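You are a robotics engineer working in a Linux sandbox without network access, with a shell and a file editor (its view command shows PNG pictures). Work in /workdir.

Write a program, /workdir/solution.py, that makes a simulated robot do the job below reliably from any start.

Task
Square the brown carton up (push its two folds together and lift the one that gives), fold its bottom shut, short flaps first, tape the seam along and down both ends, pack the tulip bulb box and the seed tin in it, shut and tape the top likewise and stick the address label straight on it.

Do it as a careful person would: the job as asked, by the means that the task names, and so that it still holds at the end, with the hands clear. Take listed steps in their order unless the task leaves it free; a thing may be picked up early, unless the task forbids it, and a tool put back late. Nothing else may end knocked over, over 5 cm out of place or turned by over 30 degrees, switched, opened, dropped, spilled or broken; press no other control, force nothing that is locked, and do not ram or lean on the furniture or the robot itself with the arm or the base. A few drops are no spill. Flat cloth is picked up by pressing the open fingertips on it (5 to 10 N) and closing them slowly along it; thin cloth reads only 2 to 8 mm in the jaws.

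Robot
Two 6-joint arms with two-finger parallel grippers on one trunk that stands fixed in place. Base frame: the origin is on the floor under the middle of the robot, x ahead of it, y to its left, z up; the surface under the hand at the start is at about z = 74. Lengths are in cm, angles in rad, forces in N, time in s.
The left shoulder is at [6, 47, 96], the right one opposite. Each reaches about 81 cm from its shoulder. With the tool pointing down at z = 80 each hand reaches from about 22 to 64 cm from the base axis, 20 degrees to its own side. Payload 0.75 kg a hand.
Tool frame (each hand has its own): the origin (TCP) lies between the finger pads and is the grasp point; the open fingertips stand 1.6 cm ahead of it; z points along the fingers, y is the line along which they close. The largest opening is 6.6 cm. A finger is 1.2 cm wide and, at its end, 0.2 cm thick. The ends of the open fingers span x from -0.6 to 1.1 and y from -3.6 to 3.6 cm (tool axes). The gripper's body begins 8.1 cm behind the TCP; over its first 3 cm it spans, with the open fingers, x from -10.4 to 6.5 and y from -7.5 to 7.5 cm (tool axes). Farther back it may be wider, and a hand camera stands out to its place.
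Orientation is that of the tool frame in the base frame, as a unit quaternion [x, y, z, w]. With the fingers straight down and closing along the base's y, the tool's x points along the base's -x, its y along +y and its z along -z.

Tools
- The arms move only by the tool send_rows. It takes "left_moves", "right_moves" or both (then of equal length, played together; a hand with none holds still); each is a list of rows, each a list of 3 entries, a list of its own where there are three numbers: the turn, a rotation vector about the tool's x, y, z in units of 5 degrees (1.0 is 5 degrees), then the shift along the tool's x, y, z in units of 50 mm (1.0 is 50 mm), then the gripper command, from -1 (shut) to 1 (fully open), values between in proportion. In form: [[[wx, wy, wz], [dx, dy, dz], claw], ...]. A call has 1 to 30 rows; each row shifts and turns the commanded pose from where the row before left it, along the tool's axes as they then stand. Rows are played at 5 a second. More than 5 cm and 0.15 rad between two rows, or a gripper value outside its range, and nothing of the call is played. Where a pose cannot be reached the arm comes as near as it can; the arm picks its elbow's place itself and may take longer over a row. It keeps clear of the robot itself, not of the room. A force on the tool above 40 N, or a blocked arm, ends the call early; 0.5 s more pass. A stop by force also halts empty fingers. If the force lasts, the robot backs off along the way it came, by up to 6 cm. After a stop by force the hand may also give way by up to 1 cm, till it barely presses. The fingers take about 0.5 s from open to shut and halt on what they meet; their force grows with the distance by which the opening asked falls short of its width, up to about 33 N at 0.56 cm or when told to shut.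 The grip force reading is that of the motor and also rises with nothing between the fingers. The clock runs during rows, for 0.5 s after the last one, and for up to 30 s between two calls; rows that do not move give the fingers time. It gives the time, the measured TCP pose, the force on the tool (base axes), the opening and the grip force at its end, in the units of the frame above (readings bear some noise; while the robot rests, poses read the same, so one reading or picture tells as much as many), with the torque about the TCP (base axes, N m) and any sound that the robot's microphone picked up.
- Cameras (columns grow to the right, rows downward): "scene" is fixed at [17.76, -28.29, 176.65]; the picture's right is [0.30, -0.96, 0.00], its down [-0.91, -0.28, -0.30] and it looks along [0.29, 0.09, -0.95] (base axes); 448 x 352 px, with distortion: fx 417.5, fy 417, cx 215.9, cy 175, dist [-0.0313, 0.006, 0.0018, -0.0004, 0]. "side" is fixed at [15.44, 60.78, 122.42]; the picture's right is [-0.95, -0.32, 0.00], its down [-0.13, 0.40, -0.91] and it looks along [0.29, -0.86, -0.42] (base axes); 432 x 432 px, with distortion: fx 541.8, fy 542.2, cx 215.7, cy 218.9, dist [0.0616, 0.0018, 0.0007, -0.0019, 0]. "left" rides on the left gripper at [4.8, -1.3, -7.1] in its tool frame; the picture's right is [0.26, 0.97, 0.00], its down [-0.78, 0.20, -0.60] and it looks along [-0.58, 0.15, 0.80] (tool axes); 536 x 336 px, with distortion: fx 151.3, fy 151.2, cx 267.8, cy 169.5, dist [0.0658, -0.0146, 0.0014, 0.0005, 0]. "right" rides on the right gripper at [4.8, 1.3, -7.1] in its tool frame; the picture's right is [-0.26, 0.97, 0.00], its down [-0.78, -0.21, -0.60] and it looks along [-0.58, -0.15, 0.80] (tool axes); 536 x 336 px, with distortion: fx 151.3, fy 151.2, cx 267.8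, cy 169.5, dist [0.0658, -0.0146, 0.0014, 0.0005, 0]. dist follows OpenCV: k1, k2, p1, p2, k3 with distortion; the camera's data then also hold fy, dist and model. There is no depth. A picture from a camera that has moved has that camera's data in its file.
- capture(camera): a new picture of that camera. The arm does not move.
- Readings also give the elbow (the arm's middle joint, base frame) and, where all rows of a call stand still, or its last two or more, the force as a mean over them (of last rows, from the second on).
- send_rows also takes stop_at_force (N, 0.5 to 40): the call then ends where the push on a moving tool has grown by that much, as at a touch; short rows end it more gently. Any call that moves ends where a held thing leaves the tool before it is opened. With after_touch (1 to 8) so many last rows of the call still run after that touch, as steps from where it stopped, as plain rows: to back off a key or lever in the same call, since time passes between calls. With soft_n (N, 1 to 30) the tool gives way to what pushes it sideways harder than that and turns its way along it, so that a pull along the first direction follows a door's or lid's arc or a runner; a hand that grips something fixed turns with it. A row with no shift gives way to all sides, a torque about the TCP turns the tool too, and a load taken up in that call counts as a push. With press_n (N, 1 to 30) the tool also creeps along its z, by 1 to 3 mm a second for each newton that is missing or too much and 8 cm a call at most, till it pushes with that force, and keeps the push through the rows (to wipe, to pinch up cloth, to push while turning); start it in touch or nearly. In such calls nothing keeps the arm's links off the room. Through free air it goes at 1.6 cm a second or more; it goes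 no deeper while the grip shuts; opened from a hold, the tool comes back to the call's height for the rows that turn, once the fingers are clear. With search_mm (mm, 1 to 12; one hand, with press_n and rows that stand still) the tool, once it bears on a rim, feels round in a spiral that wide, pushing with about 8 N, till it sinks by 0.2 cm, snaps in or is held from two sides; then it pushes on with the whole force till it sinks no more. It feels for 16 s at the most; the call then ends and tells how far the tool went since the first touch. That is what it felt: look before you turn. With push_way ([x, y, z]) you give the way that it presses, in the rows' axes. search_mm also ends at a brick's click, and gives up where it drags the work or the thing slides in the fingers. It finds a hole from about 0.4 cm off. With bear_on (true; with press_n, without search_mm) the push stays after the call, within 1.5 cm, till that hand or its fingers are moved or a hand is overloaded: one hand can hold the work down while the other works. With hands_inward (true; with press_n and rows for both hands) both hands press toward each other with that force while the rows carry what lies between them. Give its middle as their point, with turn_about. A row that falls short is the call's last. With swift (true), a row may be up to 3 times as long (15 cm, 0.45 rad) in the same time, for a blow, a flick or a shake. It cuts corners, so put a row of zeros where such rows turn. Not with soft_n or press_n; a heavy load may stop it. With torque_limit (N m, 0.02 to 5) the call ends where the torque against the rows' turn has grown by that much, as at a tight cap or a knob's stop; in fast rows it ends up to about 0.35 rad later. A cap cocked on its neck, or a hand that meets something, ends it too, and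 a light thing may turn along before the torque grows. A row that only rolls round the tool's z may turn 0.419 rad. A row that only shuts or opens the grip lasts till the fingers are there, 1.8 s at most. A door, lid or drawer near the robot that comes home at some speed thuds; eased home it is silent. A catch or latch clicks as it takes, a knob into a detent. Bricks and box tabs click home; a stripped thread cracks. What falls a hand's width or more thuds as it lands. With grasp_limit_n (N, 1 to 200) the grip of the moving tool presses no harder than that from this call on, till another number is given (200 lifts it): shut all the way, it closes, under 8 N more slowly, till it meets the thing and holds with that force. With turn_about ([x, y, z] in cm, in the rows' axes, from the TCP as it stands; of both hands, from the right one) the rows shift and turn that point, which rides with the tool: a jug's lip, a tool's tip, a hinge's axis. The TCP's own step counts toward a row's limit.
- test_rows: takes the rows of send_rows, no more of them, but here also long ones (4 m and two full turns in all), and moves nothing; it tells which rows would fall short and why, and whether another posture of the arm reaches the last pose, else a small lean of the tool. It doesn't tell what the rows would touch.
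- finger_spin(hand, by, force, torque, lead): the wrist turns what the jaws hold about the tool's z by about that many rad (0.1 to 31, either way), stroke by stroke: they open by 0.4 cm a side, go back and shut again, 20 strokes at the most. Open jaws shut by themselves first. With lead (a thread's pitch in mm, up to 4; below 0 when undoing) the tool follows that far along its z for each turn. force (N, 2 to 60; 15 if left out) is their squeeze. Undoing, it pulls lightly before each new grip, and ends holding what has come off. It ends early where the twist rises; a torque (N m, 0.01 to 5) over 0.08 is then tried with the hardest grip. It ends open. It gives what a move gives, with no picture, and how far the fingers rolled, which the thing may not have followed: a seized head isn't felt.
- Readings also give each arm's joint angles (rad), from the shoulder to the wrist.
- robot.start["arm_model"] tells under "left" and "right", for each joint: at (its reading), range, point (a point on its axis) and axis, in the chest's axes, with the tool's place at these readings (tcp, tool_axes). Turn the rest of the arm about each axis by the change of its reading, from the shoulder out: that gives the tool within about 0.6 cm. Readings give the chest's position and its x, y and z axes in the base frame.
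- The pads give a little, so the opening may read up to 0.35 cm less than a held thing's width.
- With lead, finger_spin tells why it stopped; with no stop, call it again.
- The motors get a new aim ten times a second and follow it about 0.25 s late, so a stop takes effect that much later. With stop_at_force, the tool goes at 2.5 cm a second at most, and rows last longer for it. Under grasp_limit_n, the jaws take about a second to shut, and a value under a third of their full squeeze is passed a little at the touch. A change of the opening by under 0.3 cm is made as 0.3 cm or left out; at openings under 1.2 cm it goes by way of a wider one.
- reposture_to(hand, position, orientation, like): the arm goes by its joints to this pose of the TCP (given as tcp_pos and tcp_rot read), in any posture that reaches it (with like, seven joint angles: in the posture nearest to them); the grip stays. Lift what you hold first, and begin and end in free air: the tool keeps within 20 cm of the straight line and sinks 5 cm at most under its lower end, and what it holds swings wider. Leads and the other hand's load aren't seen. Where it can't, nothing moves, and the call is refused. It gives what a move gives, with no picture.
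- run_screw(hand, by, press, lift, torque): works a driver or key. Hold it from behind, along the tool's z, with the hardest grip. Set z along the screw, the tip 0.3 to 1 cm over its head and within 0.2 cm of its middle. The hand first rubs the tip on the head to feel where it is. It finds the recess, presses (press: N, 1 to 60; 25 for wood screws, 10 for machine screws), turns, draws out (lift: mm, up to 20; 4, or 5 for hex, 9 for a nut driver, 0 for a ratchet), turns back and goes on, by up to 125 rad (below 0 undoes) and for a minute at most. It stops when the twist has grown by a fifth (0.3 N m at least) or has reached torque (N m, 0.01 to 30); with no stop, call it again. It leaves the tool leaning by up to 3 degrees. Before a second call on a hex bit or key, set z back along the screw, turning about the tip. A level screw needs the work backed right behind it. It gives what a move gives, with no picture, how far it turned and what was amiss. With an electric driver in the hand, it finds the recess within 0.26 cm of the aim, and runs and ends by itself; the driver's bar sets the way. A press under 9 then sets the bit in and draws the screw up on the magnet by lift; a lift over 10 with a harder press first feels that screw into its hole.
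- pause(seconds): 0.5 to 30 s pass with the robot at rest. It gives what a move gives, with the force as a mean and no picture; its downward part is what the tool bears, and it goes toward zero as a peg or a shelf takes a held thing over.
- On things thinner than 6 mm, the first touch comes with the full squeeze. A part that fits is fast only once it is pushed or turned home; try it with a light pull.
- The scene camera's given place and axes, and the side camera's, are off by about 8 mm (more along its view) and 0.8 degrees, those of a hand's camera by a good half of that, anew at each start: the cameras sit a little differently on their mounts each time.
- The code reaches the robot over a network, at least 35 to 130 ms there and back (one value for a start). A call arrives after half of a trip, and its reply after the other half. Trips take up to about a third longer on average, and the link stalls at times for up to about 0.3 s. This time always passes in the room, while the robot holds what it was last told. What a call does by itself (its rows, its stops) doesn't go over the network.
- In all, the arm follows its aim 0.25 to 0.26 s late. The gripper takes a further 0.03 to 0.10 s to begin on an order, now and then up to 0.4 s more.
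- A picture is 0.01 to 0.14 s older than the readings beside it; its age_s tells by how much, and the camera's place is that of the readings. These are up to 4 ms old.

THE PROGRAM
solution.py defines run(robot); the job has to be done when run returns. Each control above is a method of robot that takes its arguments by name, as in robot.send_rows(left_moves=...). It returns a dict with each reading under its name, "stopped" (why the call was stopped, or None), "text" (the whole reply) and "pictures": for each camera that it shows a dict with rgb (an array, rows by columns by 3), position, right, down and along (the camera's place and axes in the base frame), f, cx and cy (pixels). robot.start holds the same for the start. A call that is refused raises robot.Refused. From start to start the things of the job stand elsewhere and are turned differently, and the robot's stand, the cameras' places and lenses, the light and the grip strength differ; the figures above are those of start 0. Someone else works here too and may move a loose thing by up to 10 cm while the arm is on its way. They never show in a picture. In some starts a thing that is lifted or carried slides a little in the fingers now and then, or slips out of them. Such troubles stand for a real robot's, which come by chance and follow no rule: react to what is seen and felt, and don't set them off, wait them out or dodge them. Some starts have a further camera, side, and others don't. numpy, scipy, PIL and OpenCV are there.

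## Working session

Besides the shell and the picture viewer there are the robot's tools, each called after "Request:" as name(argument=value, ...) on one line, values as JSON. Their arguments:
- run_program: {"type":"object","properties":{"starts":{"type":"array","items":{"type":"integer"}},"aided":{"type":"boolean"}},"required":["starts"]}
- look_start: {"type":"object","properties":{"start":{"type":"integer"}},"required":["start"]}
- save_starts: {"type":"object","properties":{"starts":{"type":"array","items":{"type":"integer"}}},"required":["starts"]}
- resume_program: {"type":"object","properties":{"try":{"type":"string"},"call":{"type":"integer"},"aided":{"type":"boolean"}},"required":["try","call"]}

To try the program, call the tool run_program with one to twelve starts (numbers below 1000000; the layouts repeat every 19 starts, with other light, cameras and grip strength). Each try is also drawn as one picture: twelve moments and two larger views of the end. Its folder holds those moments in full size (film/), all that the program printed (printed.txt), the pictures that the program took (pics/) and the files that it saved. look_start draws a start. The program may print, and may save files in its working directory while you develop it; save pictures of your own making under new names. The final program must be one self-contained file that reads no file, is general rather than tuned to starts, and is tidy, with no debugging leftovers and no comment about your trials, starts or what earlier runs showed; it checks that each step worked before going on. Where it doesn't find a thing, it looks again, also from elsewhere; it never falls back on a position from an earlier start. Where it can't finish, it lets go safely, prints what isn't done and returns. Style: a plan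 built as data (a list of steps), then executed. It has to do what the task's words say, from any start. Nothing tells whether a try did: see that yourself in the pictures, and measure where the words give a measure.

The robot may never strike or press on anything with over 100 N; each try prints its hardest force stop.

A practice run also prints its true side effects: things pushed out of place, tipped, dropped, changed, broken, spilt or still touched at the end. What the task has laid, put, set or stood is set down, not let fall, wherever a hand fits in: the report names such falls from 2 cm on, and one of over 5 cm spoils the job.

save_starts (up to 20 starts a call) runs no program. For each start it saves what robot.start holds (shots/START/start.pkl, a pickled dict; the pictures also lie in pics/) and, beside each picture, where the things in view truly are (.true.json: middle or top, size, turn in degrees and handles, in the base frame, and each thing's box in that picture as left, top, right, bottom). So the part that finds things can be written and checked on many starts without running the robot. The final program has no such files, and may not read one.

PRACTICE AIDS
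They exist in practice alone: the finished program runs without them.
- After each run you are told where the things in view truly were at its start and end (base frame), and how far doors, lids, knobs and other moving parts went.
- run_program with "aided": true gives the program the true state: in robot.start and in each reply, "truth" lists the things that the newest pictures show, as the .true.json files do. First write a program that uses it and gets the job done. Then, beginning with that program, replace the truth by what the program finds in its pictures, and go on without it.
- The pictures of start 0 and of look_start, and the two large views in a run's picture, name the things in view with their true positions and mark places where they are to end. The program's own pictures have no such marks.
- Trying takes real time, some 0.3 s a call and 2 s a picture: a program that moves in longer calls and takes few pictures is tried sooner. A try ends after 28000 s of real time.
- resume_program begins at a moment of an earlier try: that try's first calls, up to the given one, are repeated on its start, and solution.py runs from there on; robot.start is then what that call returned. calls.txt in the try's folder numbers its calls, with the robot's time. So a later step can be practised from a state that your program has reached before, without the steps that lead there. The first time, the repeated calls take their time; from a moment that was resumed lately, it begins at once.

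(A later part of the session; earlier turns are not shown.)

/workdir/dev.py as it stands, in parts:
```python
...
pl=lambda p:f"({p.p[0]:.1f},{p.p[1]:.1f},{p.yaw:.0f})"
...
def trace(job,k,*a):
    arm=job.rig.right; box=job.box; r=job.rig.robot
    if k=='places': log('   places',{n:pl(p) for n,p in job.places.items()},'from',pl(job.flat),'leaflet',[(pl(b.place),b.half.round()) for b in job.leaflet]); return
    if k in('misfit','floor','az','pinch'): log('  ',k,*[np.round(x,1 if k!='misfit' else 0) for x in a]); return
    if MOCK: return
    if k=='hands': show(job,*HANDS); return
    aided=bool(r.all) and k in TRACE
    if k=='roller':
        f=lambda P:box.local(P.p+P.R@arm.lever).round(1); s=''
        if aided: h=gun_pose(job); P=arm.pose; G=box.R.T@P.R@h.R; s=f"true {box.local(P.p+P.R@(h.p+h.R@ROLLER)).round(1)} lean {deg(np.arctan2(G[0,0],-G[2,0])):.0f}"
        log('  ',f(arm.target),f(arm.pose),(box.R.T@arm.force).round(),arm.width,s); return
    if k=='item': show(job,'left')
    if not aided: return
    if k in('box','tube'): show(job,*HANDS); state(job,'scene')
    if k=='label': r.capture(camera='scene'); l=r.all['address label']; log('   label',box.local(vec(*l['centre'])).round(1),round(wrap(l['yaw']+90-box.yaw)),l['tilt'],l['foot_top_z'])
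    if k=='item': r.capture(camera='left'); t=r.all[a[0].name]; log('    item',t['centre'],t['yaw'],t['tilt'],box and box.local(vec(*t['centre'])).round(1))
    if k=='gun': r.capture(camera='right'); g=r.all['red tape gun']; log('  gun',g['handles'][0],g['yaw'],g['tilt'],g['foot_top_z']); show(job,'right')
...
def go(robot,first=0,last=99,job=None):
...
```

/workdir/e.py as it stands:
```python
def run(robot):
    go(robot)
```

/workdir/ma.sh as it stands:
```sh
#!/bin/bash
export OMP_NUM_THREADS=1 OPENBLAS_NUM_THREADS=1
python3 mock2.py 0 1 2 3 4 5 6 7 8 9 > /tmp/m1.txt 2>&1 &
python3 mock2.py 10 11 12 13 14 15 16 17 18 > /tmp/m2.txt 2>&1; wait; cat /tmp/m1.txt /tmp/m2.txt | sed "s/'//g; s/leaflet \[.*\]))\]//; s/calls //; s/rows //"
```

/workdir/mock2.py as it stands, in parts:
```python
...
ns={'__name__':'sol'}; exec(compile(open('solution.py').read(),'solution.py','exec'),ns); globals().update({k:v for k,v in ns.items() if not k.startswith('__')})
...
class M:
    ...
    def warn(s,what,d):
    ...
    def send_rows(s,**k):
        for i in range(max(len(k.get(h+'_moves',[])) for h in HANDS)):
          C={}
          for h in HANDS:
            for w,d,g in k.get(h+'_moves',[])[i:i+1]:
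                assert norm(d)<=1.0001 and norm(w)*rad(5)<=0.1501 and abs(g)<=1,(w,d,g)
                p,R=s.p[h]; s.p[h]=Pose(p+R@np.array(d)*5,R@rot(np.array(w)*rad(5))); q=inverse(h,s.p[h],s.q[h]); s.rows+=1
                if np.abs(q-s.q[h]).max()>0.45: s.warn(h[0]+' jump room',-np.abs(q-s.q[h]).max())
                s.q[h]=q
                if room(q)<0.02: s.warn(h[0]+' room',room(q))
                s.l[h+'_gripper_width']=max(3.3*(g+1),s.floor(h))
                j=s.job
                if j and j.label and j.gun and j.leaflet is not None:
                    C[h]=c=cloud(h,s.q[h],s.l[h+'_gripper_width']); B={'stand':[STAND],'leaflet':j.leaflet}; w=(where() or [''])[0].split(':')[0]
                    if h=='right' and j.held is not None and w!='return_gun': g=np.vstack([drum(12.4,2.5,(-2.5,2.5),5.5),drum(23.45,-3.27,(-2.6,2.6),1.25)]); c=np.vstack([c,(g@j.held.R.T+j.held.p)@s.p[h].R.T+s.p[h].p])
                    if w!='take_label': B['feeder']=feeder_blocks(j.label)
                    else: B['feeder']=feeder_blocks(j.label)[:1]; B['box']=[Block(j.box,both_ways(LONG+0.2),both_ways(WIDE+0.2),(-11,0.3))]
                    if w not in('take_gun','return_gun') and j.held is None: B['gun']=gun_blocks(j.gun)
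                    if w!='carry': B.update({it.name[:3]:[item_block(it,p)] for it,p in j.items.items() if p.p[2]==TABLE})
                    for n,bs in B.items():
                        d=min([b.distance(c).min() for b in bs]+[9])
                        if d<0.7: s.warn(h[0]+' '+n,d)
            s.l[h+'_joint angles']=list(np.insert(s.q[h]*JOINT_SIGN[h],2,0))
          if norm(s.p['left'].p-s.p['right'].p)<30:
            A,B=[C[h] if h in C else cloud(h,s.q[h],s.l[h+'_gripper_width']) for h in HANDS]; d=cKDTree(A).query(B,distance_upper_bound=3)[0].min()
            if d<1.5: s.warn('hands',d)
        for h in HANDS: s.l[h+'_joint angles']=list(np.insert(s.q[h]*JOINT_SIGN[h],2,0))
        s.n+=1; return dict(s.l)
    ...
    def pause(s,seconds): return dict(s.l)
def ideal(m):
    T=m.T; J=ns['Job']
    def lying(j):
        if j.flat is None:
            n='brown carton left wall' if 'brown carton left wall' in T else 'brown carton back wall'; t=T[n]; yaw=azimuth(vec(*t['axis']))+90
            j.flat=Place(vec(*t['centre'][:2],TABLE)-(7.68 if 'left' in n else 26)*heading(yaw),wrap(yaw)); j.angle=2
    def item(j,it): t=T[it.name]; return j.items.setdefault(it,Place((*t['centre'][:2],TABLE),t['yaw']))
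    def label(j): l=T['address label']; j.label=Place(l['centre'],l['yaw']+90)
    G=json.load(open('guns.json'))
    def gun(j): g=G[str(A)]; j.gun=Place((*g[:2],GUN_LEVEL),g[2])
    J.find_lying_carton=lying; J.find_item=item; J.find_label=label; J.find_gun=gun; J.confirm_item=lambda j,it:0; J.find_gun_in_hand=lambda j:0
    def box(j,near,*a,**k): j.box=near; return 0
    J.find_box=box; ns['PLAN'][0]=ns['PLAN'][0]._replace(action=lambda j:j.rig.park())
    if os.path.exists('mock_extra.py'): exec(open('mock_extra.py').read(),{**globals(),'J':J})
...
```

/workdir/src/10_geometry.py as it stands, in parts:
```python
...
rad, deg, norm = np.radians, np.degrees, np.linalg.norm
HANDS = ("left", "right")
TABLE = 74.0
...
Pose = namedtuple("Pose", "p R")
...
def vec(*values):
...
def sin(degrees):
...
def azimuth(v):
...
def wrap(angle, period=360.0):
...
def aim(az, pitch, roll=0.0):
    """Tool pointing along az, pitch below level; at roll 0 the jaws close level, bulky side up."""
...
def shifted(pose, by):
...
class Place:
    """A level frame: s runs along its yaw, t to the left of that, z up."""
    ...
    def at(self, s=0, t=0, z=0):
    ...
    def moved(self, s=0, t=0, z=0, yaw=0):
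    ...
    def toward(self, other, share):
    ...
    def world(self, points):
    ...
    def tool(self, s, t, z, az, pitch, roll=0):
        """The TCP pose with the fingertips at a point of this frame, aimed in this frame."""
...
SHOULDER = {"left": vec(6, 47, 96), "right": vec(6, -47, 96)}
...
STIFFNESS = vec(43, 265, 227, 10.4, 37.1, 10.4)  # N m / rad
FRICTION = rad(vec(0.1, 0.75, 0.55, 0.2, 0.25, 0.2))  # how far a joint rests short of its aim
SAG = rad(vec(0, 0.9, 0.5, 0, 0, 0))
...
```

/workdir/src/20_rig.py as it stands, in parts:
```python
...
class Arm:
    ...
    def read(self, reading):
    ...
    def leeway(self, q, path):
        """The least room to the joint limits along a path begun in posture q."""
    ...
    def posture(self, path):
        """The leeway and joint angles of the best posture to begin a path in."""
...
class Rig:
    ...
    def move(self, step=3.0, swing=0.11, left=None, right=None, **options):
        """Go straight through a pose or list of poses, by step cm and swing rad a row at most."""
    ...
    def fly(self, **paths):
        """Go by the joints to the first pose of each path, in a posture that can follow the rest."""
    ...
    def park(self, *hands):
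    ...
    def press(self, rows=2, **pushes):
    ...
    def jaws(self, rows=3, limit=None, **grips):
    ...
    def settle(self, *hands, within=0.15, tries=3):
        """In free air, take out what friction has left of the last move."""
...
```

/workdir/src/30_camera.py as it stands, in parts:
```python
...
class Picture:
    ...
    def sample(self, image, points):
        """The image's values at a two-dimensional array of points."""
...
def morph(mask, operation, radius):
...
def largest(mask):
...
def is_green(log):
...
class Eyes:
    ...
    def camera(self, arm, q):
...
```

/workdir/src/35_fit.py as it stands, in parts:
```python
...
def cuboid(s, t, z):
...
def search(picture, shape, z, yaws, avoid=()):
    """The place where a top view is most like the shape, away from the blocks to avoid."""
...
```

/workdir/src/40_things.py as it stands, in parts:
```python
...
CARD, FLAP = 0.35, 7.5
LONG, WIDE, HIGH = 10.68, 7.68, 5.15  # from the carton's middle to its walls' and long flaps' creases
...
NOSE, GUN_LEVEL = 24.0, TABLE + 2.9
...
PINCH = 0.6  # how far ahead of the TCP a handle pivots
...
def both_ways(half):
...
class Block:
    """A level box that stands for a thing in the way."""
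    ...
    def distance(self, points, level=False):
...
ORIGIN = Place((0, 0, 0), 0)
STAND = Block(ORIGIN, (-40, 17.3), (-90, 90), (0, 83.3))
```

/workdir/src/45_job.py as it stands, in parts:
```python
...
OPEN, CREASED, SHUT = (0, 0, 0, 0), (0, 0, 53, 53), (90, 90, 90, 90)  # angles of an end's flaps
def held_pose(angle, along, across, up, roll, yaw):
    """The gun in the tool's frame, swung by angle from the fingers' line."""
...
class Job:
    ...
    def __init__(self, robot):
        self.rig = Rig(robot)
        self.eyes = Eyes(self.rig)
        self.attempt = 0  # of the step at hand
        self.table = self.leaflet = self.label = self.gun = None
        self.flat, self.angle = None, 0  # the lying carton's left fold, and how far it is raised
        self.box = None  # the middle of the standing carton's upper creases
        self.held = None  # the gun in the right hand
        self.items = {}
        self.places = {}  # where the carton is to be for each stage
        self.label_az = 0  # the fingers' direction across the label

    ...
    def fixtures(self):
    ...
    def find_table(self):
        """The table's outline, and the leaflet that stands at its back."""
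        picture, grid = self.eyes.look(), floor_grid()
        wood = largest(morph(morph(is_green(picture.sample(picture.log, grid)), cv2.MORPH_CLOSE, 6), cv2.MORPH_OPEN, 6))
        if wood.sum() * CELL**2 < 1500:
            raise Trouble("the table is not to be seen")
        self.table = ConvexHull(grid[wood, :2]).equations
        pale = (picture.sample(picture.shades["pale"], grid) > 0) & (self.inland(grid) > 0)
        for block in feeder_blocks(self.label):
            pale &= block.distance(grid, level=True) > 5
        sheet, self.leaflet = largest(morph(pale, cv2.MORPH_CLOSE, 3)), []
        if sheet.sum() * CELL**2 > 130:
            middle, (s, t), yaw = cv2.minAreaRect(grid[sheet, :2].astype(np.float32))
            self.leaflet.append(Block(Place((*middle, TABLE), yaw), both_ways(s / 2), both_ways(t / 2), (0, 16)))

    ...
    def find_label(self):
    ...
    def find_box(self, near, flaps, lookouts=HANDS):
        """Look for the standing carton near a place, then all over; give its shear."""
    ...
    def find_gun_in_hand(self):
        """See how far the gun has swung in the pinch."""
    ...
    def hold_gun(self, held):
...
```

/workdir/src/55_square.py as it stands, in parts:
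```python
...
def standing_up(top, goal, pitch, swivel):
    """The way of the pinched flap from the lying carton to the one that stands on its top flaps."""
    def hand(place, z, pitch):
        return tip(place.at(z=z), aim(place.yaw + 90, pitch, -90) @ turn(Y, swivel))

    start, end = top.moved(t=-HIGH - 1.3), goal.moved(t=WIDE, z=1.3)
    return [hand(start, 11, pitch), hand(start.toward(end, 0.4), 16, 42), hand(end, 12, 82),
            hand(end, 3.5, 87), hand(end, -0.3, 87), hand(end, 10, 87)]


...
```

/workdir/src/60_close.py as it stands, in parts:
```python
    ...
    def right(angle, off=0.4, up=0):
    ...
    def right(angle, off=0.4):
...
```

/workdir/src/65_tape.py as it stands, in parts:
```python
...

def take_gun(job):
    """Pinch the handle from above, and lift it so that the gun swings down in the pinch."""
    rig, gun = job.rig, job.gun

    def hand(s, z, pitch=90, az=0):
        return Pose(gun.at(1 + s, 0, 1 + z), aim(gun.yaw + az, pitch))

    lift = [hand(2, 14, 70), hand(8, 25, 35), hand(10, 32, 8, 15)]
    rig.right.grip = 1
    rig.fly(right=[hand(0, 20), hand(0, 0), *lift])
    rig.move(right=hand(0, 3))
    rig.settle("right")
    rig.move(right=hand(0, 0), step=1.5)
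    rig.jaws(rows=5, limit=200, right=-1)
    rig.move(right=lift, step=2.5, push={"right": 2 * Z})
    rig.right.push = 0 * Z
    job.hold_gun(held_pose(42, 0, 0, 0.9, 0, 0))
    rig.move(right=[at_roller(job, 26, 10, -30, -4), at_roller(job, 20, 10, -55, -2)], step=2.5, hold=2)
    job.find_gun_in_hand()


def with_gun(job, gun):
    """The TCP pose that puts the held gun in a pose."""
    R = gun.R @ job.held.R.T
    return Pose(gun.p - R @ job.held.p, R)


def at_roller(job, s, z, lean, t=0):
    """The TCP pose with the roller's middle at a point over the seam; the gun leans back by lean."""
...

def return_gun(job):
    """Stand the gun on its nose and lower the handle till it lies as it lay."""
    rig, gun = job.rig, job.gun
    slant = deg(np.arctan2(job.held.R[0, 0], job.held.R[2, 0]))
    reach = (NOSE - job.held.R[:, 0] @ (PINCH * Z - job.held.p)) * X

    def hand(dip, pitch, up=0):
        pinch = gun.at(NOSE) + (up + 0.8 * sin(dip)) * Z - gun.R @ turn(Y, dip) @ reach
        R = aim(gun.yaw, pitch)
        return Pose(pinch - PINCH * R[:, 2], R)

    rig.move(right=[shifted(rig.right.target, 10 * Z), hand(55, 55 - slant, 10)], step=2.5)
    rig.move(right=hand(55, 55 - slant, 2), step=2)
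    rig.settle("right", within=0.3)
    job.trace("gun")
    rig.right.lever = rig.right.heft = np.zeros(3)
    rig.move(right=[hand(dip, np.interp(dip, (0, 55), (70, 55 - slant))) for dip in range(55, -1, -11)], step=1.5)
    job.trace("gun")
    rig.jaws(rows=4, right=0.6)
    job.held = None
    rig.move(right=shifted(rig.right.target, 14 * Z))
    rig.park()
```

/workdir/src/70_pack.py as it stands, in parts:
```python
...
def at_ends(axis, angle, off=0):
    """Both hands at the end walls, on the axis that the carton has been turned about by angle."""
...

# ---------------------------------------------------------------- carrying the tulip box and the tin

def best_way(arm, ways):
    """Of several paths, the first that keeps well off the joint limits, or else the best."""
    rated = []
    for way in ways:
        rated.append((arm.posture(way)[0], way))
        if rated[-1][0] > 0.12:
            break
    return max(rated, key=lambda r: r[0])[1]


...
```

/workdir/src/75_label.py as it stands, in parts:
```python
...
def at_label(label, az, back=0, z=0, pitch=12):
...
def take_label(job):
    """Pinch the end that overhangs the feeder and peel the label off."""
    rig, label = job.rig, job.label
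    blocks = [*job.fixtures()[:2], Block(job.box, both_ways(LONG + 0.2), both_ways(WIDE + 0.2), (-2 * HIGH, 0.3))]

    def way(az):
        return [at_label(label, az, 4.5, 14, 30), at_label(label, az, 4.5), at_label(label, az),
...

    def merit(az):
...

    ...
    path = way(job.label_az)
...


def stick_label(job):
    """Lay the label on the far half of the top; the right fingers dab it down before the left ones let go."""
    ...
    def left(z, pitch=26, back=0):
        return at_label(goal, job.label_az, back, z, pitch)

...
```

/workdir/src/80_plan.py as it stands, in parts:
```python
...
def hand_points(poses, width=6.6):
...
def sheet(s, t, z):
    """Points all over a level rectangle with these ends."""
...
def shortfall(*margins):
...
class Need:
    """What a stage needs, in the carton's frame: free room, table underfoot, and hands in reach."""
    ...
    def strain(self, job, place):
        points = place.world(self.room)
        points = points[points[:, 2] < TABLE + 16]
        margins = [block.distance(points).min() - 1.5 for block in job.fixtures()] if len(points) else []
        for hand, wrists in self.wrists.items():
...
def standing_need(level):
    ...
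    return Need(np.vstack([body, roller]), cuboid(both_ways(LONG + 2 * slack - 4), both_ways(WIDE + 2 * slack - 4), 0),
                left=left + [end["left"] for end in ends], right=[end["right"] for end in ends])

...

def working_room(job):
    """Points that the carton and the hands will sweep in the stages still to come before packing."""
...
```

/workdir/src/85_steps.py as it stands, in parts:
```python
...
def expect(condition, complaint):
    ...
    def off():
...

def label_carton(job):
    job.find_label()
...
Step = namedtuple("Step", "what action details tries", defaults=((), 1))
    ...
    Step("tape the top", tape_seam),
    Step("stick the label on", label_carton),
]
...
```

```bash
cd /workdir && cat > ed.py <<'E'
def sub(f,a,b,n=1):
    import glob
    f=glob.glob(f'/workdir/src/{f}*')[0] if f[0].isdigit() else f
    s=open(f).read(); assert a in s,(f,a); open(f,'w').write(s.replace(a,b) if n==0 else s.replace(a,b,n))
def func(f,name,new):
    """replace a top-level def (or method, if name starts with spaces)"""
    import glob,re
    f=glob.glob(f'/workdir/src/{f}*')[0]; s=open(f).read(); ind=name[:len(name)-len(name.lstrip())]
    m=re.search(r'^'+ind+r'def '+name.strip()+r'\(.*\n(?:(?:'+ind+r'[ \t].*)?\n)*',s,re.M); assert m,name
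    old=m.group(0); tail=old[len(old.rstrip('\n')):]
    open(f,'w').write(s[:m.start()]+(new.strip('\n')+tail if new else '')+s[m.end():])
E
python3 - <<'E'
from ed import *
sub('55','''hand(start.toward(end, 0.4), 16, 42), hand(end, 12, 82),
            hand(end, 3.5, 87), hand(end, -0.3, 87), hand(end, 10, 87)]''','''hand(start.toward(end, 0.4), 15, 42), hand(end.moved(t=-3), 10, 72),
            hand(end, 3.5, 87), hand(end, -0.3, 87), hand(end, 8, 80)]''')
sub('45','''        wood = largest(morph(morph(is_green(picture.sample(picture.log, grid)), cv2.MORPH_CLOSE, 6), cv2.MORPH_OPEN, 6))
''','''        wood = morph(morph(is_green(picture.sample(picture.log, grid)), cv2.MORPH_CLOSE, 3), cv2.MORPH_OPEN, 7)
''')
sub('45','''            self.leaflet.append(Block(Place((*middle, TABLE), yaw), both_ways(s / 2), both_ways(t / 2), (0, 16)))''',
'''            self.leaflet = [Block(Place(vec(*middle, TABLE) + 0.5 * z * X, yaw), both_ways(s / 2), both_ways(t / 2), (0, z + 4))
                            for z in (0, 4, 8, 12)]''')
sub('45','"""The table\'s outline, and the leaflet that stands at its back."""','"""The table\'s outline, and the leaflet that leans at its back."""')
sub('75','[*job.fixtures()[:2], Block','[STAND, Block')
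sub('80','''right=[end["right"] for end in ends])''','''right=[end["right"] for end in ends] + [ORIGIN.tool(0, WIDE, 5 - turned / 12, 90, 87, -90)])''')
func('70','best_way','''
def best_way(arm, ways, onward=False):
    """Of several paths, the first that keeps well off the joint limits, or else the best; onward: from where the arm is."""
    rated = []
    for way in ways:
        rated.append((arm.leeway(arm.goal, [arm.target, *way]) if onward else arm.posture(way)[0], way))
        if rated[-1][0] > 0.12:
            break
    return max(rated, key=lambda r: r[0])[1]
''')
func('65','take_gun','''
def take_gun(job):
    """Pinch the handle from above, lift it so that the gun swings down in the pinch, and show it to the camera."""
    rig, gun = job.rig, job.gun
    job.held = held_pose(42, 0, 0, 0.9, 0, 0)

    def hand(s, z, pitch=90, az=0):
        return Pose(gun.at(1 + s, 0, 1 + z), aim(gun.yaw + az, pitch))

    def way(az):
        return [hand(0, 20), hand(0, 0), hand(2, 14, 85, 0.3 * az), hand(6, 24, 65, az), hand(8, 28, 35, az),
                hand(9, 32, 8, az), at_roller(job, 26, 10, -30, -4), at_roller(job, 20, 10, -55, -2)]

    outward = azimuth(gun.p - SHOULDER["right"])
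    path = best_way(rig.right, (way(wrap(outward + off - gun.yaw)) for off in (45, 55, 35, 70)))
    rig.right.grip = 1
    rig.fly(right=path)
    rig.move(right=hand(0, 3))
    rig.settle("right")
    rig.move(right=path[1], step=1.5)
    rig.jaws(rows=5, limit=200, right=-1)
    rig.move(right=path[2:6], step=2.5, push={"right": 2 * Z})
    rig.right.push = 0 * Z
    job.hold_gun(job.held)
    rig.move(right=path[6:], step=2.5, hold=2)
    job.find_gun_in_hand()
''')
func('65','return_gun','''
def return_gun(job):
    """Stand the gun on its nose and lower the handle till it lies as it lay."""
    rig, gun = job.rig, job.gun
    slant = deg(np.arctan2(job.held.R[0, 0], job.held.R[2, 0]))
    reach = (NOSE - job.held.R[:, 0] @ (PINCH * Z - job.held.p)) * X

    def hand(dip, pitch, az, up=0):
        pinch = gun.at(NOSE) + (up + 0.8 * sin(dip)) * Z - aim(gun.yaw + az, dip - 90) @ reach
        R = aim(gun.yaw + az, pitch)
        return Pose(pinch - PINCH * R[:, 2], R)

    def way(pitch, az):
        return [shifted(rig.right.target, 10 * Z), *[hand(55, 55 - slant, az, up) for up in (10, 2)],
                *[hand(dip, np.interp(dip, (0, 55), (pitch, 55 - slant)), np.interp(dip, (0, 30), (0.3 * az, az)))
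                  for dip in range(55, -1, -11)]]

    path = best_way(rig.right, (way(pitch, az) for az in (0, 15, 30) for pitch in (70, 52, 90)), onward=True)
    rig.move(right=path[:3], step=2.5)
    rig.settle("right", within=0.3)
    job.trace("gun")
    rig.right.lever = rig.right.heft = np.zeros(3)
    rig.move(right=path[3:], step=1.5)
    job.trace("gun")
    rig.jaws(rows=4, right=0.6)
    job.held = None
    rig.move(right=shifted(rig.right.target, 14 * Z))
    rig.park()
''')
sub('mock2.py',"def ideal(m):","if not os.environ.get('FF'): ns['STIFFNESS']=STIFFNESS*1e3; ns['SAG']=0*SAG; ns['FRICTION']=0*FRICTION\ndef ideal(m):")
sub('mock2.py',"if d<0.7: s.warn","if d<(0.7 if w!='take_label' or n!='feeder' else -0.2): s.warn")
sub('mock2.py',"if d<1.5: s.warn('hands'","if d<1.0: s.warn('hands'")
sub('dev.py',",'leaflet',[(pl(b.place),b.half.round()) for b in job.leaflet])",",'leaflet',[(pl(b.place),b.half.round()) for b in job.leaflet[:1]])")
E
python3 mk.py e.py; P=1 ./ma.sh | cut -c1-420
```

```text
0 388 2984 8s {10.return_gun r jump room: -0.45, 16.return_gun r jump room: -0.45, 17.take_label l jump room: -0.47}    places {flat: (40.0,-10.0,-95), on flaps: (38.7,-12.0,-61), upright: (36.9,-4.4,-67)} from (43.9,-11.9,-95)     pinch [13  0]    az -60 2.8
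1 387 2992 8s {}    places {flat: (38.0,-10.0,-90), on flaps: (38.7,-12.0,-61), upright: (36.9,-4.4,-67)} from (45.0,-11.3,-90)     pinch [13  0]    az -60 2.8
2 369 2802 8s {5.crack_carton l feeder: -0.5, 10.take_gun r stand: -4.4, 11.go l stand: -0.4, 11.turn_over l stand: 0.2, 16.take_gun r stand: -4.4}    places {flat: (32.0,-6.0,-92), on flaps: (35.6,-13.7,-64), upright: (30.4,-7.8,-78)} from (36.6,-9.6,-80)     pinch [13  0]    az -65 2.8 Trouble with stick the label on: the left hand cannot reach [45.  6. 99.] GAVE UP at 17
3 389 2894 9s {}    places {flat: (32.0,2.0,-89), on flaps: (38.7,-12.0,-61), upright: (35.6,-6.4,-69)} from (50.8,-5.4,-101)     pinch [13  0]    az -55 2.9
4 377 2864 8s {11.go r gun: 0.3}    places {flat: (38.0,1.2,-96), on flaps: (38.7,-12.0,-61), upright: (36.9,-4.4,-67)} from (38.0,1.2,-96)     pinch [13  0]    az -20 3.5
5 390 2858 8s {10.take_gun r stand: 0.5, 16.take_gun r stand: 0.5, 17.take_label l box: -3.0}    places {flat: (36.0,-8.0,-83), on flaps: (38.7,-12.0,-61), upright: (36.9,-4.4,-67)} from (37.6,-10.1,-83)     pinch [13  0]    az -45 -2.2
6 390 2855 9s {5.crack_carton l feeder: 0.4, 10.take_gun r stand: -5.9, 16.take_gun r stand: -5.9, 17.stick_label l room: 0.01}    places {flat: (34.0,-6.0,-82), on flaps: (38.7,-12.0,-61), upright: (35.6,-6.4,-69)} from (35.0,-10.4,-82)     pinch [13  0]    az -65 2.8
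7 391 2889 8s {5.crack_carton l feeder: -0.4, 10.take_gun r stand: -2.0, 16.take_gun r stand: -2.0}    places {flat: (32.0,4.0,-88), on flaps: (38.7,-12.0,-61), upright: (36.0,-5.0,-68)} from (35.4,0.1,-88)     pinch [13  0]    az -20 3.5
8 390 2909 8s {10.take_gun r stand: -6.8, 16.take_gun r stand: -6.8, 17.stick_label l room: 0.01}    places {flat: (32.0,-6.0,-81), on flaps: (37.7,-12.6,-62), upright: (33.7,-7.4,-75)} from (37.2,-9.5,-81)     pinch [13  0]    az -60 2.8
9 380 2827 8s {5.crack_carton l feeder: 0.5}    places {flat: (36.6,-2.6,-85), on flaps: (38.7,-12.0,-61), upright: (36.9,-4.4,-67)} from (36.6,-2.6,-85)     pinch [13  0]    az -20 3.5
10 391 2884 8s {9.fold_far_flap r room: 0.0, 9.fold_near_flap r room: 0.0}    places {flat: (34.0,0.0,-74), on flaps: (38.7,-12.0,-57), upright: (36.9,-4.4,-67)} from (28.0,-3.5,-74)     pinch [13  0]    az -40 3.2
11 383 2899 8s {2.carry l feeder: 0.3, 10.take_gun r stand: -3.3, 11.go l stand: 0.1, 11.turn_over l stand: 0.4, 16.take_gun r stand: -3.3, 17.take_label l jump room: -0.53, 17.take_label l box: -1.2}    places {flat: (32.0,-12.0,-90), on flaps: (34.1,-13.3,-69), upright: (30.8,-8.7,-78)} from (35.0,-16.3,-90)     pinch [13  0]    az -65 -1.2 Trouble with stick the label on: the left hand cannot reach [46.  5. 99.] G
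12 381 2915 8s {6.overbend_carton l feeder: 0.1}    places {flat: (38.0,-10.0,-100), on flaps: (38.7,-12.0,-61), upright: (33.2,-6.5,-75)} from (47.8,4.7,-100)     pinch [13  0]    az -65 2.1 Trouble with stick the label on: the left hand cannot reach [47.  8. 99.] GAVE UP at 17
13 372 2826 8s {5.crack_carton l feeder: -0.4, 10.take_gun r stand: -3.9, 11.go l stand: -0.5, 11.turn_over l stand: 0.0, 16.take_gun r stand: -3.9}    places {flat: (30.0,-11.3,-90), on flaps: (31.3,-15.6,-72), upright: (29.8,-9.2,-79)} from (30.0,-11.3,-90)     pinch [13  0]    az -65 2.4 Trouble with stick the label on: the left hand cannot reach [45.  4. 99.] GAVE UP at 17
14 389 2902 9s {}    places {flat: (32.0,-12.0,-85), on flaps: (37.7,-12.6,-62), upright: (33.2,-6.5,-75)} from (32.2,-17.8,-61)     pinch [13  0]    az -45 3.1
15 388 2964 8s {5.crack_carton l feeder: 0.7, 10.take_gun r stand: -0.2, 16.take_gun r stand: -0.2, 17.take_label l jump room: -0.49}    places {flat: (40.0,-2.0,-103), on flaps: (38.7,-12.0,-61), upright: (36.9,-4.4,-67)} from (45.3,-1.1,-109)     pinch [13  0]    az -40 3.2
16 373 2920 8s {17.take_label l jump room: -0.46}    places {flat: (40.0,-8.0,-90), on flaps: (38.7,-12.0,-61), upright: (36.9,-4.4,-67)} from (45.0,-6.3,-90)     pinch [13  0]    az -55 2.9
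17 369 2858 8s {3.carry l stand: 0.5, 10.take_gun r stand: -4.6, 10.return_gun r jump room: -0.52, 11.go l stand: -0.5, 11.turn_over l stand: 0.0, 16.take_gun r stand: -4.6, 16.return_gun r jump room: -0.52, 17.take_label l stand: -2.1}    places {flat: (34.0,-6.0,-72), on flaps: (38.7,-12.0,-61), upright: (29.8,-9.2,-79)} from (25.8,-2.5,-66)     pinch [13  0]    az -10 -1.1 Trouble with stick the label on: the left
18 376 2870 8s {9.fold_far_flap r room: 0.01, 9.fold_near_flap r room: 0.01, 17.take_label l room: -0.01, 17.take_label l jump room: -0.63, 17.take_label l box: 0.1}    places {flat: (38.0,-4.0,-91), on flaps: (38.7,-12.0,-57), upright: (36.9,-4.4,-67)} from (45.9,-3.1,-91)     pinch [13  0]    az -65 -0.9
```

```bash
cd /workdir && python3 - <<'E'
from ed import *
sub('mock2.py',"j.held is not None and w!='return_gun'","j.rig.right.lever.any()")
sub('mock2.py',"B={'stand':[STAND]","c[:,2]+=max(0,74-c[:,2].min()); B={'stand':[STAND]")
sub('80','''        points = place.world(self.room)
        points = points[points[:, 2] < TABLE + 16]
''','''        points = place.world(self.room) + Z
        points = points[points[:, 2] < TABLE + 16]
''')
sub('40','STAND = Block(ORIGIN, (-40, 17.3), (-90, 90), (0, 83.3))','STAND = Block(ORIGIN, (-40, 17.8), (-90, 90), (0, 84.2))  # with the gap that the robot keeps from it')
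sub('70','''

# ---------------------------------------------------------------- carrying the tulip''','''

def shift_carton(job, goal):
    """Squeeze the end walls of the upright carton and slide it to a place."""
    rig = job.rig
    start, end = (place.moved(z=1.3 - HIGH) for place in (job.box, goal))

    def hands(*stages):
        return {hand: [at_ends(axis.moved(z=up), 180, off)[hand] for axis, up, off in stages] for hand in HANDS}

    rig.left.grip = rig.right.grip = 1
    rig.fly(**hands((start, 14, 3), (start, 0, 0), (end, 0, 0), (end, 14, 3)))
    rig.move(**hands((start, 0, 2)))
    rig.settle(*HANDS, within=0.25)
    rig.move(step=0.8, **hands((start, 0, 0)))
    rig.press(rows=3, left=start.way(6), right=start.way(-6))
    rig.move(step=1.2, hold=1, push={"left": end.way(6), "right": end.way(-6)}, **hands((end, 0.3, 0)))
    rig.press(left=0 * Z, right=0 * Z)
    rig.move(**hands((end, 0, 3), (end, 14, 4)))
    rig.park()
    job.box = goal


# ---------------------------------------------------------------- carrying the tulip''')
func('75','take_label','''
def to_label(label, az, pitch):
    """The way of the left hand onto the label's free end, and up with it."""
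    return [at_label(label, az, 4.5, 14, pitch), at_label(label, az, 4.5, 0, pitch), at_label(label, az, 0, 0, pitch),
            *[at_label(label.moved(s), az, 0, z, pitch) for s, z in ((-1.5, 1.5), (-3.5, 4), (-6, 9), (-7, 15))]]


def take_label(job, az, pitch):
    """Pinch the end that overhangs the feeder and peel the label off."""
    rig, path = job.rig, to_label(job.label, az, pitch)
    job.label_grip = az, pitch
    rig.left.grip = 0
    rig.fly(left=path)
    rig.move(left=path[1])
    rig.settle("left")
    rig.move(left=path[2], step=1)
    rig.settle("left")
    rig.jaws(rows=5, limit=200, left=-1)
    rig.move(left=path[3:], step=1)
    job.trace("label")
''')
sub('75','at_label(goal, job.label_az, back, z, pitch)','at_label(goal, job.label_grip[0], back, z, pitch)')
sub('45',"self.label_az = 0  # the fingers' direction across the label","self.label_grip = None  # azimuth and pitch of the fingers that hold the label")
sub('80','''def working_room(job):''','''def box_block(box):
    return Block(box, both_ways(LONG + CARD / 2), both_ways(WIDE + CARD / 2), (TABLE - box.p[2], CARD))


def label_grips(job):
    """For each azimuth and pitch of the left fingers at the label: the room that they need, and their drawback."""
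    grips = {}
    for az, pitch in product((-20, -30, -10, -40), (12, 20)):
        way = to_label(job.label, az, pitch)
        room = hand_points(way[1:5], 3.3)
        grips[az, pitch] = room, (abs(az + 20) / 20 + (pitch - 12) / 8 + shortfall(
            STAND.distance(room).min() - 0.5, 20 * (job.rig.left.posture(way)[0] - 0.1)))
    return grips


def label_strain(box, room, drawback):
    return drawback + shortfall(box_block(box).distance(room).min() - 1.5)


def labelling_place(job):
    """Where the shut carton leaves the left hand room at the feeder."""
    ends = at_ends(ORIGIN.moved(z=1.3 - HIGH), 180, 3)
    need = Need(sheet(both_ways(LONG), both_ways(WIDE), -5), cuboid(both_ways(LONG - 3), both_ways(WIDE - 3), 0),
                left=[ends["left"], at_label(ORIGIN.moved(t=3.4), -20, pitch=26)], right=[ends["right"]])
    grips = label_grips(job).values()

    def cost(place):
        way = norm(place.p - job.box.p)
        return min(label_strain(place, *grip) for grip in grips) + (way > 0) * (1 + way / 10 + need.strain(job, place))

    return min((Place(job.box.p + (x, y, 0), job.box.yaw) for x, y in product(range(-6, 9, 2), range(0, -25, -2))), key=cost)


def working_room(job):''')
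func('85','label_carton','''
def clear_feeder(job):
    job.find_label()
    goal = labelling_place(job)
    job.trace("az", goal.p - job.box.p)
    if norm(goal.p - job.box.p) > 0:
        shift_carton(job, goal)
        job.find_box(goal, SHUT)
        expect(norm(goal.p - job.box.p) < 2, "the carton did not come along")


def label_carton(job):
    job.find_label()
    grips = label_grips(job)
    take_label(job, *min(grips, key=lambda grip: label_strain(job.box, *grips[grip])))
    job.trace("az", job.label_grip)
    stick_label(job)
''')
sub('85','''    Step("stick the label on"''','''    Step("make room at the label feeder", clear_feeder, tries=2),
    Step("stick the label on"''')
sub('mock2.py',"' rows',m.rows","' rows',m.rows") if 0 else 0
E
python3 mk.py e.py; P=1 ./ma.sh | sed 's/places {flat: //; s/on flaps: //; s/upright: //; s/   */ /g' | cut -c1-420
```

```text
0 402 3058 9s {10.return_gun r jump room: -0.45, 16.return_gun r jump room: -0.45, 18.take_label l box: 0.5} (40.0,-10.0,-95), (38.7,-12.0,-61), (36.9,-4.4,-67)} from (43.9,-11.9,-95) pinch [13 0] az [ 0. -12. 0.] az [-20 12]
1 402 3076 9s {7.stand_carton r stand: 0.7} (38.0,-10.0,-90), (38.7,-12.0,-61), (36.9,-4.4,-67)} from (45.0,-11.3,-90) pinch [13 0] az [ 2. -12. 0.] az [-20 12]
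2 405 2960 9s {5.crack_carton r gun: 0.3, 5.crack_carton l feeder: -0.3, 7.stand_carton r stand: 0.2, 11.go l stand: -0.7, 11.turn_over l stand: -0.1, 17.shift_carton l stand: -0.5} (32.0,-6.0,-86), (34.1,-13.3,-69), (30.8,-8.7,-78)} from (36.6,-9.6,-80) pinch [13 0] az [ 2. -4. 0.] az [-30 12]
3 405 2971 9s {7.stand_carton r stand: 0.2, 16.lay_tape r room: 0.0} (34.0,2.0,-95), (38.7,-12.0,-61), (35.1,-5.5,-73)} from (50.8,-5.4,-101) pinch [13 0] az [ 4. -4. 0.] az [-20 12]
4 377 2866 8s {7.stand_carton r stand: 0.4, 11.go r gun: 0.3} (38.0,1.2,-96), (38.7,-12.0,-61), (36.9,-4.4,-67)} from (38.0,1.2,-96) pinch [13 0] az [0. 0. 0.] az [-20 12]
5 393 2916 9s {18.stick_label l room: 0.01} (37.6,-10.1,-83), (38.7,-12.0,-61), (36.9,-4.4,-67)} from (37.6,-10.1,-83) pinch [13 0] az [ 6. -14. 0.] az [-30 12]
6 404 2969 9s {7.stand_carton r stand: 0.6, 15.fold_far_flap l feeder: 0.4, 15.fold_near_flap l feeder: 0.4, 15.shift_hold l feeder: 0.4} (36.0,-8.0,-82), (38.7,-12.0,-61), (36.9,-4.4,-67)} from (35.0,-10.4,-82) pinch [13 0] az [ 2. -4. 0.] az [-20 20]
7 391 2902 9s {5.crack_carton l feeder: 0.1, 7.stand_carton r stand: 0.2, 15.fold_far_flap l feeder: 0.4, 15.fold_near_flap l feeder: 0.4, 15.shift_hold l feeder: 0.4} (32.0,4.0,-88), (38.7,-12.0,-61), (37.4,-5.3,-67)} from (35.4,0.1,-88) pinch [13 0] az [0. 0. 0.] az [-20 12]
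8 391 2859 8s {7.stand_carton r stand: 0.2, 18.take_label l box: 0.1} (32.0,-6.0,-81), (37.7,-12.6,-62), (34.6,-6.9,-74)} from (37.2,-9.5,-81) pinch [13 0] az [0. 0. 0.] az [-40 12]
9 379 2821 8s {5.crack_carton l feeder: 0.6, 7.stand_carton r stand: 0.6} (36.6,-2.6,-85), (38.7,-12.0,-61), (36.9,-4.4,-67)} from (36.6,-2.6,-85) pinch [13 0] az [0. 0. 0.] az [-20 12]
10 390 2876 8s {7.stand_carton r stand: 0.6, 18.take_label l stand: 0.1} (34.0,0.0,-74), (38.7,-12.0,-61), (36.9,-4.4,-67)} from (28.0,-3.5,-74) pinch [13 0] az [0. 0. 0.] az [-20 12]
11 405 2997 8s {2.carry l feeder: 0.3, 7.stand_carton r stand: 0.2, 11.go l stand: -0.7, 11.turn_over l stand: -0.1, 17.shift_carton l stand: -0.5} (32.0,-12.0,-90), (34.1,-13.3,-69), (30.8,-8.7,-78)} from (35.0,-16.3,-90) pinch [13 0] az [ 2. -10. 0.] az [-30 12]
12 388 2950 9s {5.crack_carton l feeder: 0.7, 6.overbend_carton l feeder: -0.4, 7.stand_carton r stand: 0.4, 15.fold_far_flap l feeder: 0.4, 15.fold_near_flap l feeder: 0.4, 15.shift_hold l feeder: 0.4} (38.0,-8.0,-100), (38.7,-12.0,-61), (36.9,-4.4,-67)} from (47.8,4.7,-100) pinch [13 0] az [0. 0. 0.] az [-30 20]
13 404 2965 8s {5.crack_carton l feeder: -0.4, 6.overbend_carton l feeder: -0.5, 7.stand_carton r stand: 0.2, 11.go l stand: -0.7, 11.turn_over l stand: -0.1, 17.shift_carton l stand: -0.5, 18.take_label l stand: 0.7} (32.0,-14.0,-90), (32.4,-15.1,-71), (30.8,-8.7,-78)} from (30.0,-11.3,-90) pinch [13 0] az [ 2. -8. 0.] az [-20 20]
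14 86 413 3s {} (34.0,-14.0,-85), (37.7,-12.6,-62), (33.7,-7.4,-75)} from (32.2,-17.8,-61) Trouble with stand the seed tin out of the way: the seed tin is still in the way Trouble with stand the seed tin out of the way: the seed tin is still in the way Trouble with stand the seed tin out of the way: the seed tin is still in the way Trouble with stand the seed tin out of the way: the seed tin is still in the way GAVE 
15 388 2925 9s {5.crack_carton l feeder: 0.7, 7.stand_carton r stand: 0.6} (40.0,-2.0,-103), (38.7,-12.0,-61), (36.9,-4.4,-67)} from (45.3,-1.1,-109) pinch [13 0] az [0. 0. 0.] az [-20 12]
16 388 2996 8s {18.take_label l box: 0.7} (40.0,-8.0,-90), (38.7,-12.0,-61), (36.9,-4.4,-67)} from (45.0,-6.3,-90) pinch [13 0] az [ 2. -6. 0.] az [-20 12]
17 368 2968 9s {3.carry l stand: -0.0, 6.overbend_carton l feeder: -0.5, 10.return_gun r jump room: -0.52, 11.go l stand: -1.9, 11.go l feeder: 0.3, 11.turn_over l stand: -1.3, 11.turn_over l feeder: 0.6, 15.pin_short_flaps l feeder: -0.0, 16.roll r leaflet: -1.2, 16.return_gun r jump room: -0.52, 18.take_label l stand: -2.9} (42.0,-4.0,-90), (38.7,-12.0,-61), (37.4,-5.3,-59)} from (25.8,-2.5,-66) pinch [13 0] az [0.
18 390 2933 8s {7.stand_carton r stand: 0.6} (38.0,-2.0,-91), (38.7,-12.0,-61), (36.9,-4.4,-67)} from (45.9,-3.1,-91) pinch [13 0] az [ 4. -10. 0.] az [-30 12]
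```

```bash
cd /workdir && python3 - <<'E'
from ed import *
sub('80','margins = [block.distance(points).min() - 1.5 for','margins = [2 * (block.distance(points).min() - 1.5) for')
E
cat > e.py <<'E'
TRACE={'item','label'}
def run(robot):
    go(robot)
E
python3 mk.py e.py 0 13 | cut -c1-400
```

```text
0 calls 403 rows 3062 8s {'10.return_gun r jump room': -0.45, '16.return_gun r jump room': -0.45}
13 calls 404 rows 3000 8s {'5.crack_carton l feeder': -0.1, '6.overbend_carton l room': -0.08, '11.go l stand': -0.7, '11.turn_over l stand': -0.1, '17.shift_carton l stand': -0.5, '18.take_label l stand': 0.7}
```

Request:
run_program(starts=[4,0], aided=true)

```text
start 4: the program ran to its end; ended at 241 s after 146 calls; force stops 0; side effects: none; picture: runs/081_start4/film.png
truly, at the start (base frame, cm): brown carton middle [36.9, -9.4, 74.2], turned -96.0 degrees; tulip bulb box middle [34.3, 11.4, 77.5], turned -30.0 degrees; brown carton inside top [32.4, -8.9, 81.8], turned -96.0 degrees; seed tin middle [30.4, 23.0, 77.7], turned 141.0 degrees; address label middle [55.1, 17.2, 81.5], turned -88.0 degrees; brown carton left wall middle [37.2, -6.4, 74.8], turned to 2.0 degrees (shut 90.0, open 0.0); brown carton left bottom flap middle [28.8, -5.5, 74.8], turned to 0.0 degrees (shut 90.0, open 0.0); brown carton front bottom flap middle [28.0, -8.4, 74.2], turned to 0.0 degrees (shut 90.0, open 0.0); brown carton back wall middle [35.3, -24.3, 75.1], turned to 178.0 degrees (shut 90.0, open 0.0); brown carton left top flap middle [45.6, -7.3, 74.8], turned to 0.0 degrees (shut 90.0, open 0.0); brown carton back bottom flap middle [26.4, -23.3, 75.1], turned to 0.0 degrees (shut 90.0, open 0.0); brown carton front top flap middle [45.7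, -10.3, 74.2], turned to 0.0 degrees (shut 90.0, open 0.0); brown carton right wall middle [35.0, -27.3, 74.4], turned to 2.0 degrees (shut 90.0, open 0.0); brown carton back top flap middle [44.1, -25.2, 75.1], turned to 0.0 degrees (shut 90.0, open 0.0); brown carton right bottom flap middle [26.5, -26.4, 74.4], turned to -0.0 degrees (shut 90.0, open 0.0); label feeder middle [57.7, 17.3, 77.7], turned -88.0 degrees
truly, at the end (base frame, cm): tulip bulb box middle [41.3, 30.2, 77.5], turned -30.0 degrees; brown carton inside top [32.4, -8.9, 81.8], turned -96.0 degrees; seed tin middle [55.5, 34.6, 77.7], turned 141.0 degrees; address label middle [55.1, 17.2, 81.5], turned -88.0 degrees
truly, parts that move: brown carton left wall turns from 90 (shut) to 0 (open) degrees: 2 at the start, 2 to 2 on the way, 2 at the end; brown carton left bottom flap turns from 90 (shut) to 0 (open) degrees: 0 at the start, 0 to 0 on the way, 0 at the end; brown carton front bottom flap turns from 90 (shut) to 0 (open) degrees: 0 at the start, 0 to 0 on the way, 0 at the end; brown carton back wall turns from 90 (shut) to 0 (open) degrees: 178 at the start, 178 to 178 on the way, 178 at the end; brown carton left top flap turns from 90 (shut) to 0 (open) degrees: 0 at the start, 0 to 0 on the way, 0 at the end; brown carton back bottom flap turns from 90 (shut) to 0 (open) degrees: 0 at the start, 0 to 0 on the way, 0 at the end; brown carton front top flap turns from 90 (shut) to 0 (open) degrees: 0 at the start, 0 to 0 on the way, 0 at the end; brown carton right wall turns from 90 (shut) to 0 (open) degrees: 2 at the start, 2 to 2 on the way, 2 at the end
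Trouble with 'square the carton up': the carton is not square
Trouble with 'square the carton up': the carton is not square
GAVE UP at 6

start 0: the program ran to its end; ended at 303 s after 196 calls; force stops 0; side effects: none; picture: runs/081_start0/film.png
truly, at the start (base frame, cm): brown carton middle [43.0, -22.6, 74.2], turned -95.0 degrees; tulip bulb box middle [40.0, 0.0, 77.5], turned 1.0 degrees; brown carton inside top [38.6, -22.2, 81.8], turned -95.0 degrees; seed tin middle [44.1, 11.4, 77.7], turned -57.0 degrees; address label middle [60.1, -1.1, 81.5], turned -90.0 degrees; brown carton back wall middle [41.8, -37.5, 75.1], turned to 178.0 degrees (shut 90.0, open 0.0); brown carton back bottom flap middle [32.9, -36.8, 75.1], turned to 0.0 degrees (shut 90.0, open 0.0); brown carton back top flap middle [50.7, -38.2, 75.1], turned to 0.0 degrees (shut 90.0, open 0.0); brown carton left bottom flap middle [34.8, -18.9, 74.8], turned to 0.0 degrees (shut 90.0, open 0.0); label feeder middle [62.7, -1.1, 77.7], turned -90.0 degrees; brown carton front bottom flap middle [34.2, -21.8, 74.2], turned to 0.0 degrees (shut 90.0, open 0.0); brown carton left wall middle [43.3, -19.6, 74.8], turned to 2.0 degrees (shut 90.0, open 0.0); brown carton front top flap middle [51.9, -23.3, 74.2], turned to 0.0 degrees (shut 90.0, open 0.0); brown carton left top flap middle [51.7, -20.3, 74.8], turned to 0.0 degrees (shut 90.0, open 0.0); red tape gun middle [49.5, -60.9, 76.9], turned -7.0 degrees
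truly, at the end (base frame, cm): tulip bulb box middle [48.0, 21.4, 77.5], turned 2.0 degrees; brown carton inside top [37.9, -21.0, 81.8], turned -95.0 degrees; seed tin middle [47.7, 13.9, 77.7], turned -52.0 degrees; address label middle [60.1, -1.1, 81.5], turned -90.0 degrees; brown carton right bottom flap middle [32.3, -38.6, 74.4], turned to -0.0 degrees (shut 90.0, open 0.0); brown carton back bottom flap middle [32.1, -35.5, 75.1], turned to 0.0 degrees (shut 90.0, open 0.0)
truly, parts that move: brown carton back wall turns from 90 (shut) to 0 (open) degrees: 178 at the start, 178 to 178 on the way, 178 at the end; brown carton back bottom flap turns from 90 (shut) to 0 (open) degrees: 0 at the start, 0 to 0 on the way, 0 at the end; brown carton back top flap turns from 90 (shut) to 0 (open) degrees: 0 at the start, 0 to 0 on the way, 0 at the end; brown carton left bottom flap turns from 90 (shut) to 0 (open) degrees: 0 at the start, 0 to 0 on the way, 0 at the end; brown carton front bottom flap turns from 90 (shut) to 0 (open) degrees: 0 at the start, 0 to 0 on the way, 0 at the end; brown carton left wall turns from 90 (shut) to 0 (open) degrees: 2 at the start, 2 to 2 on the way, 2 at the end; brown carton front top flap turns from 90 (shut) to 0 (open) degrees: 0 at the start, 0 to 0 on the way, 0 at the end; brown carton left top flap turns from 90 (shut) to 0 (open) degrees: 0 at the start, 0 to 0 on the way, 0 at the end
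Trouble with 'stand the seed tin out of the way': stopped in row 5 (left hand): the held thing left the tool; the commanded pose is now the measured one
Trouble with 'square the carton up': the carton is not square
Trouble with 'square the carton up': the carton is not square
GAVE UP at 6
```

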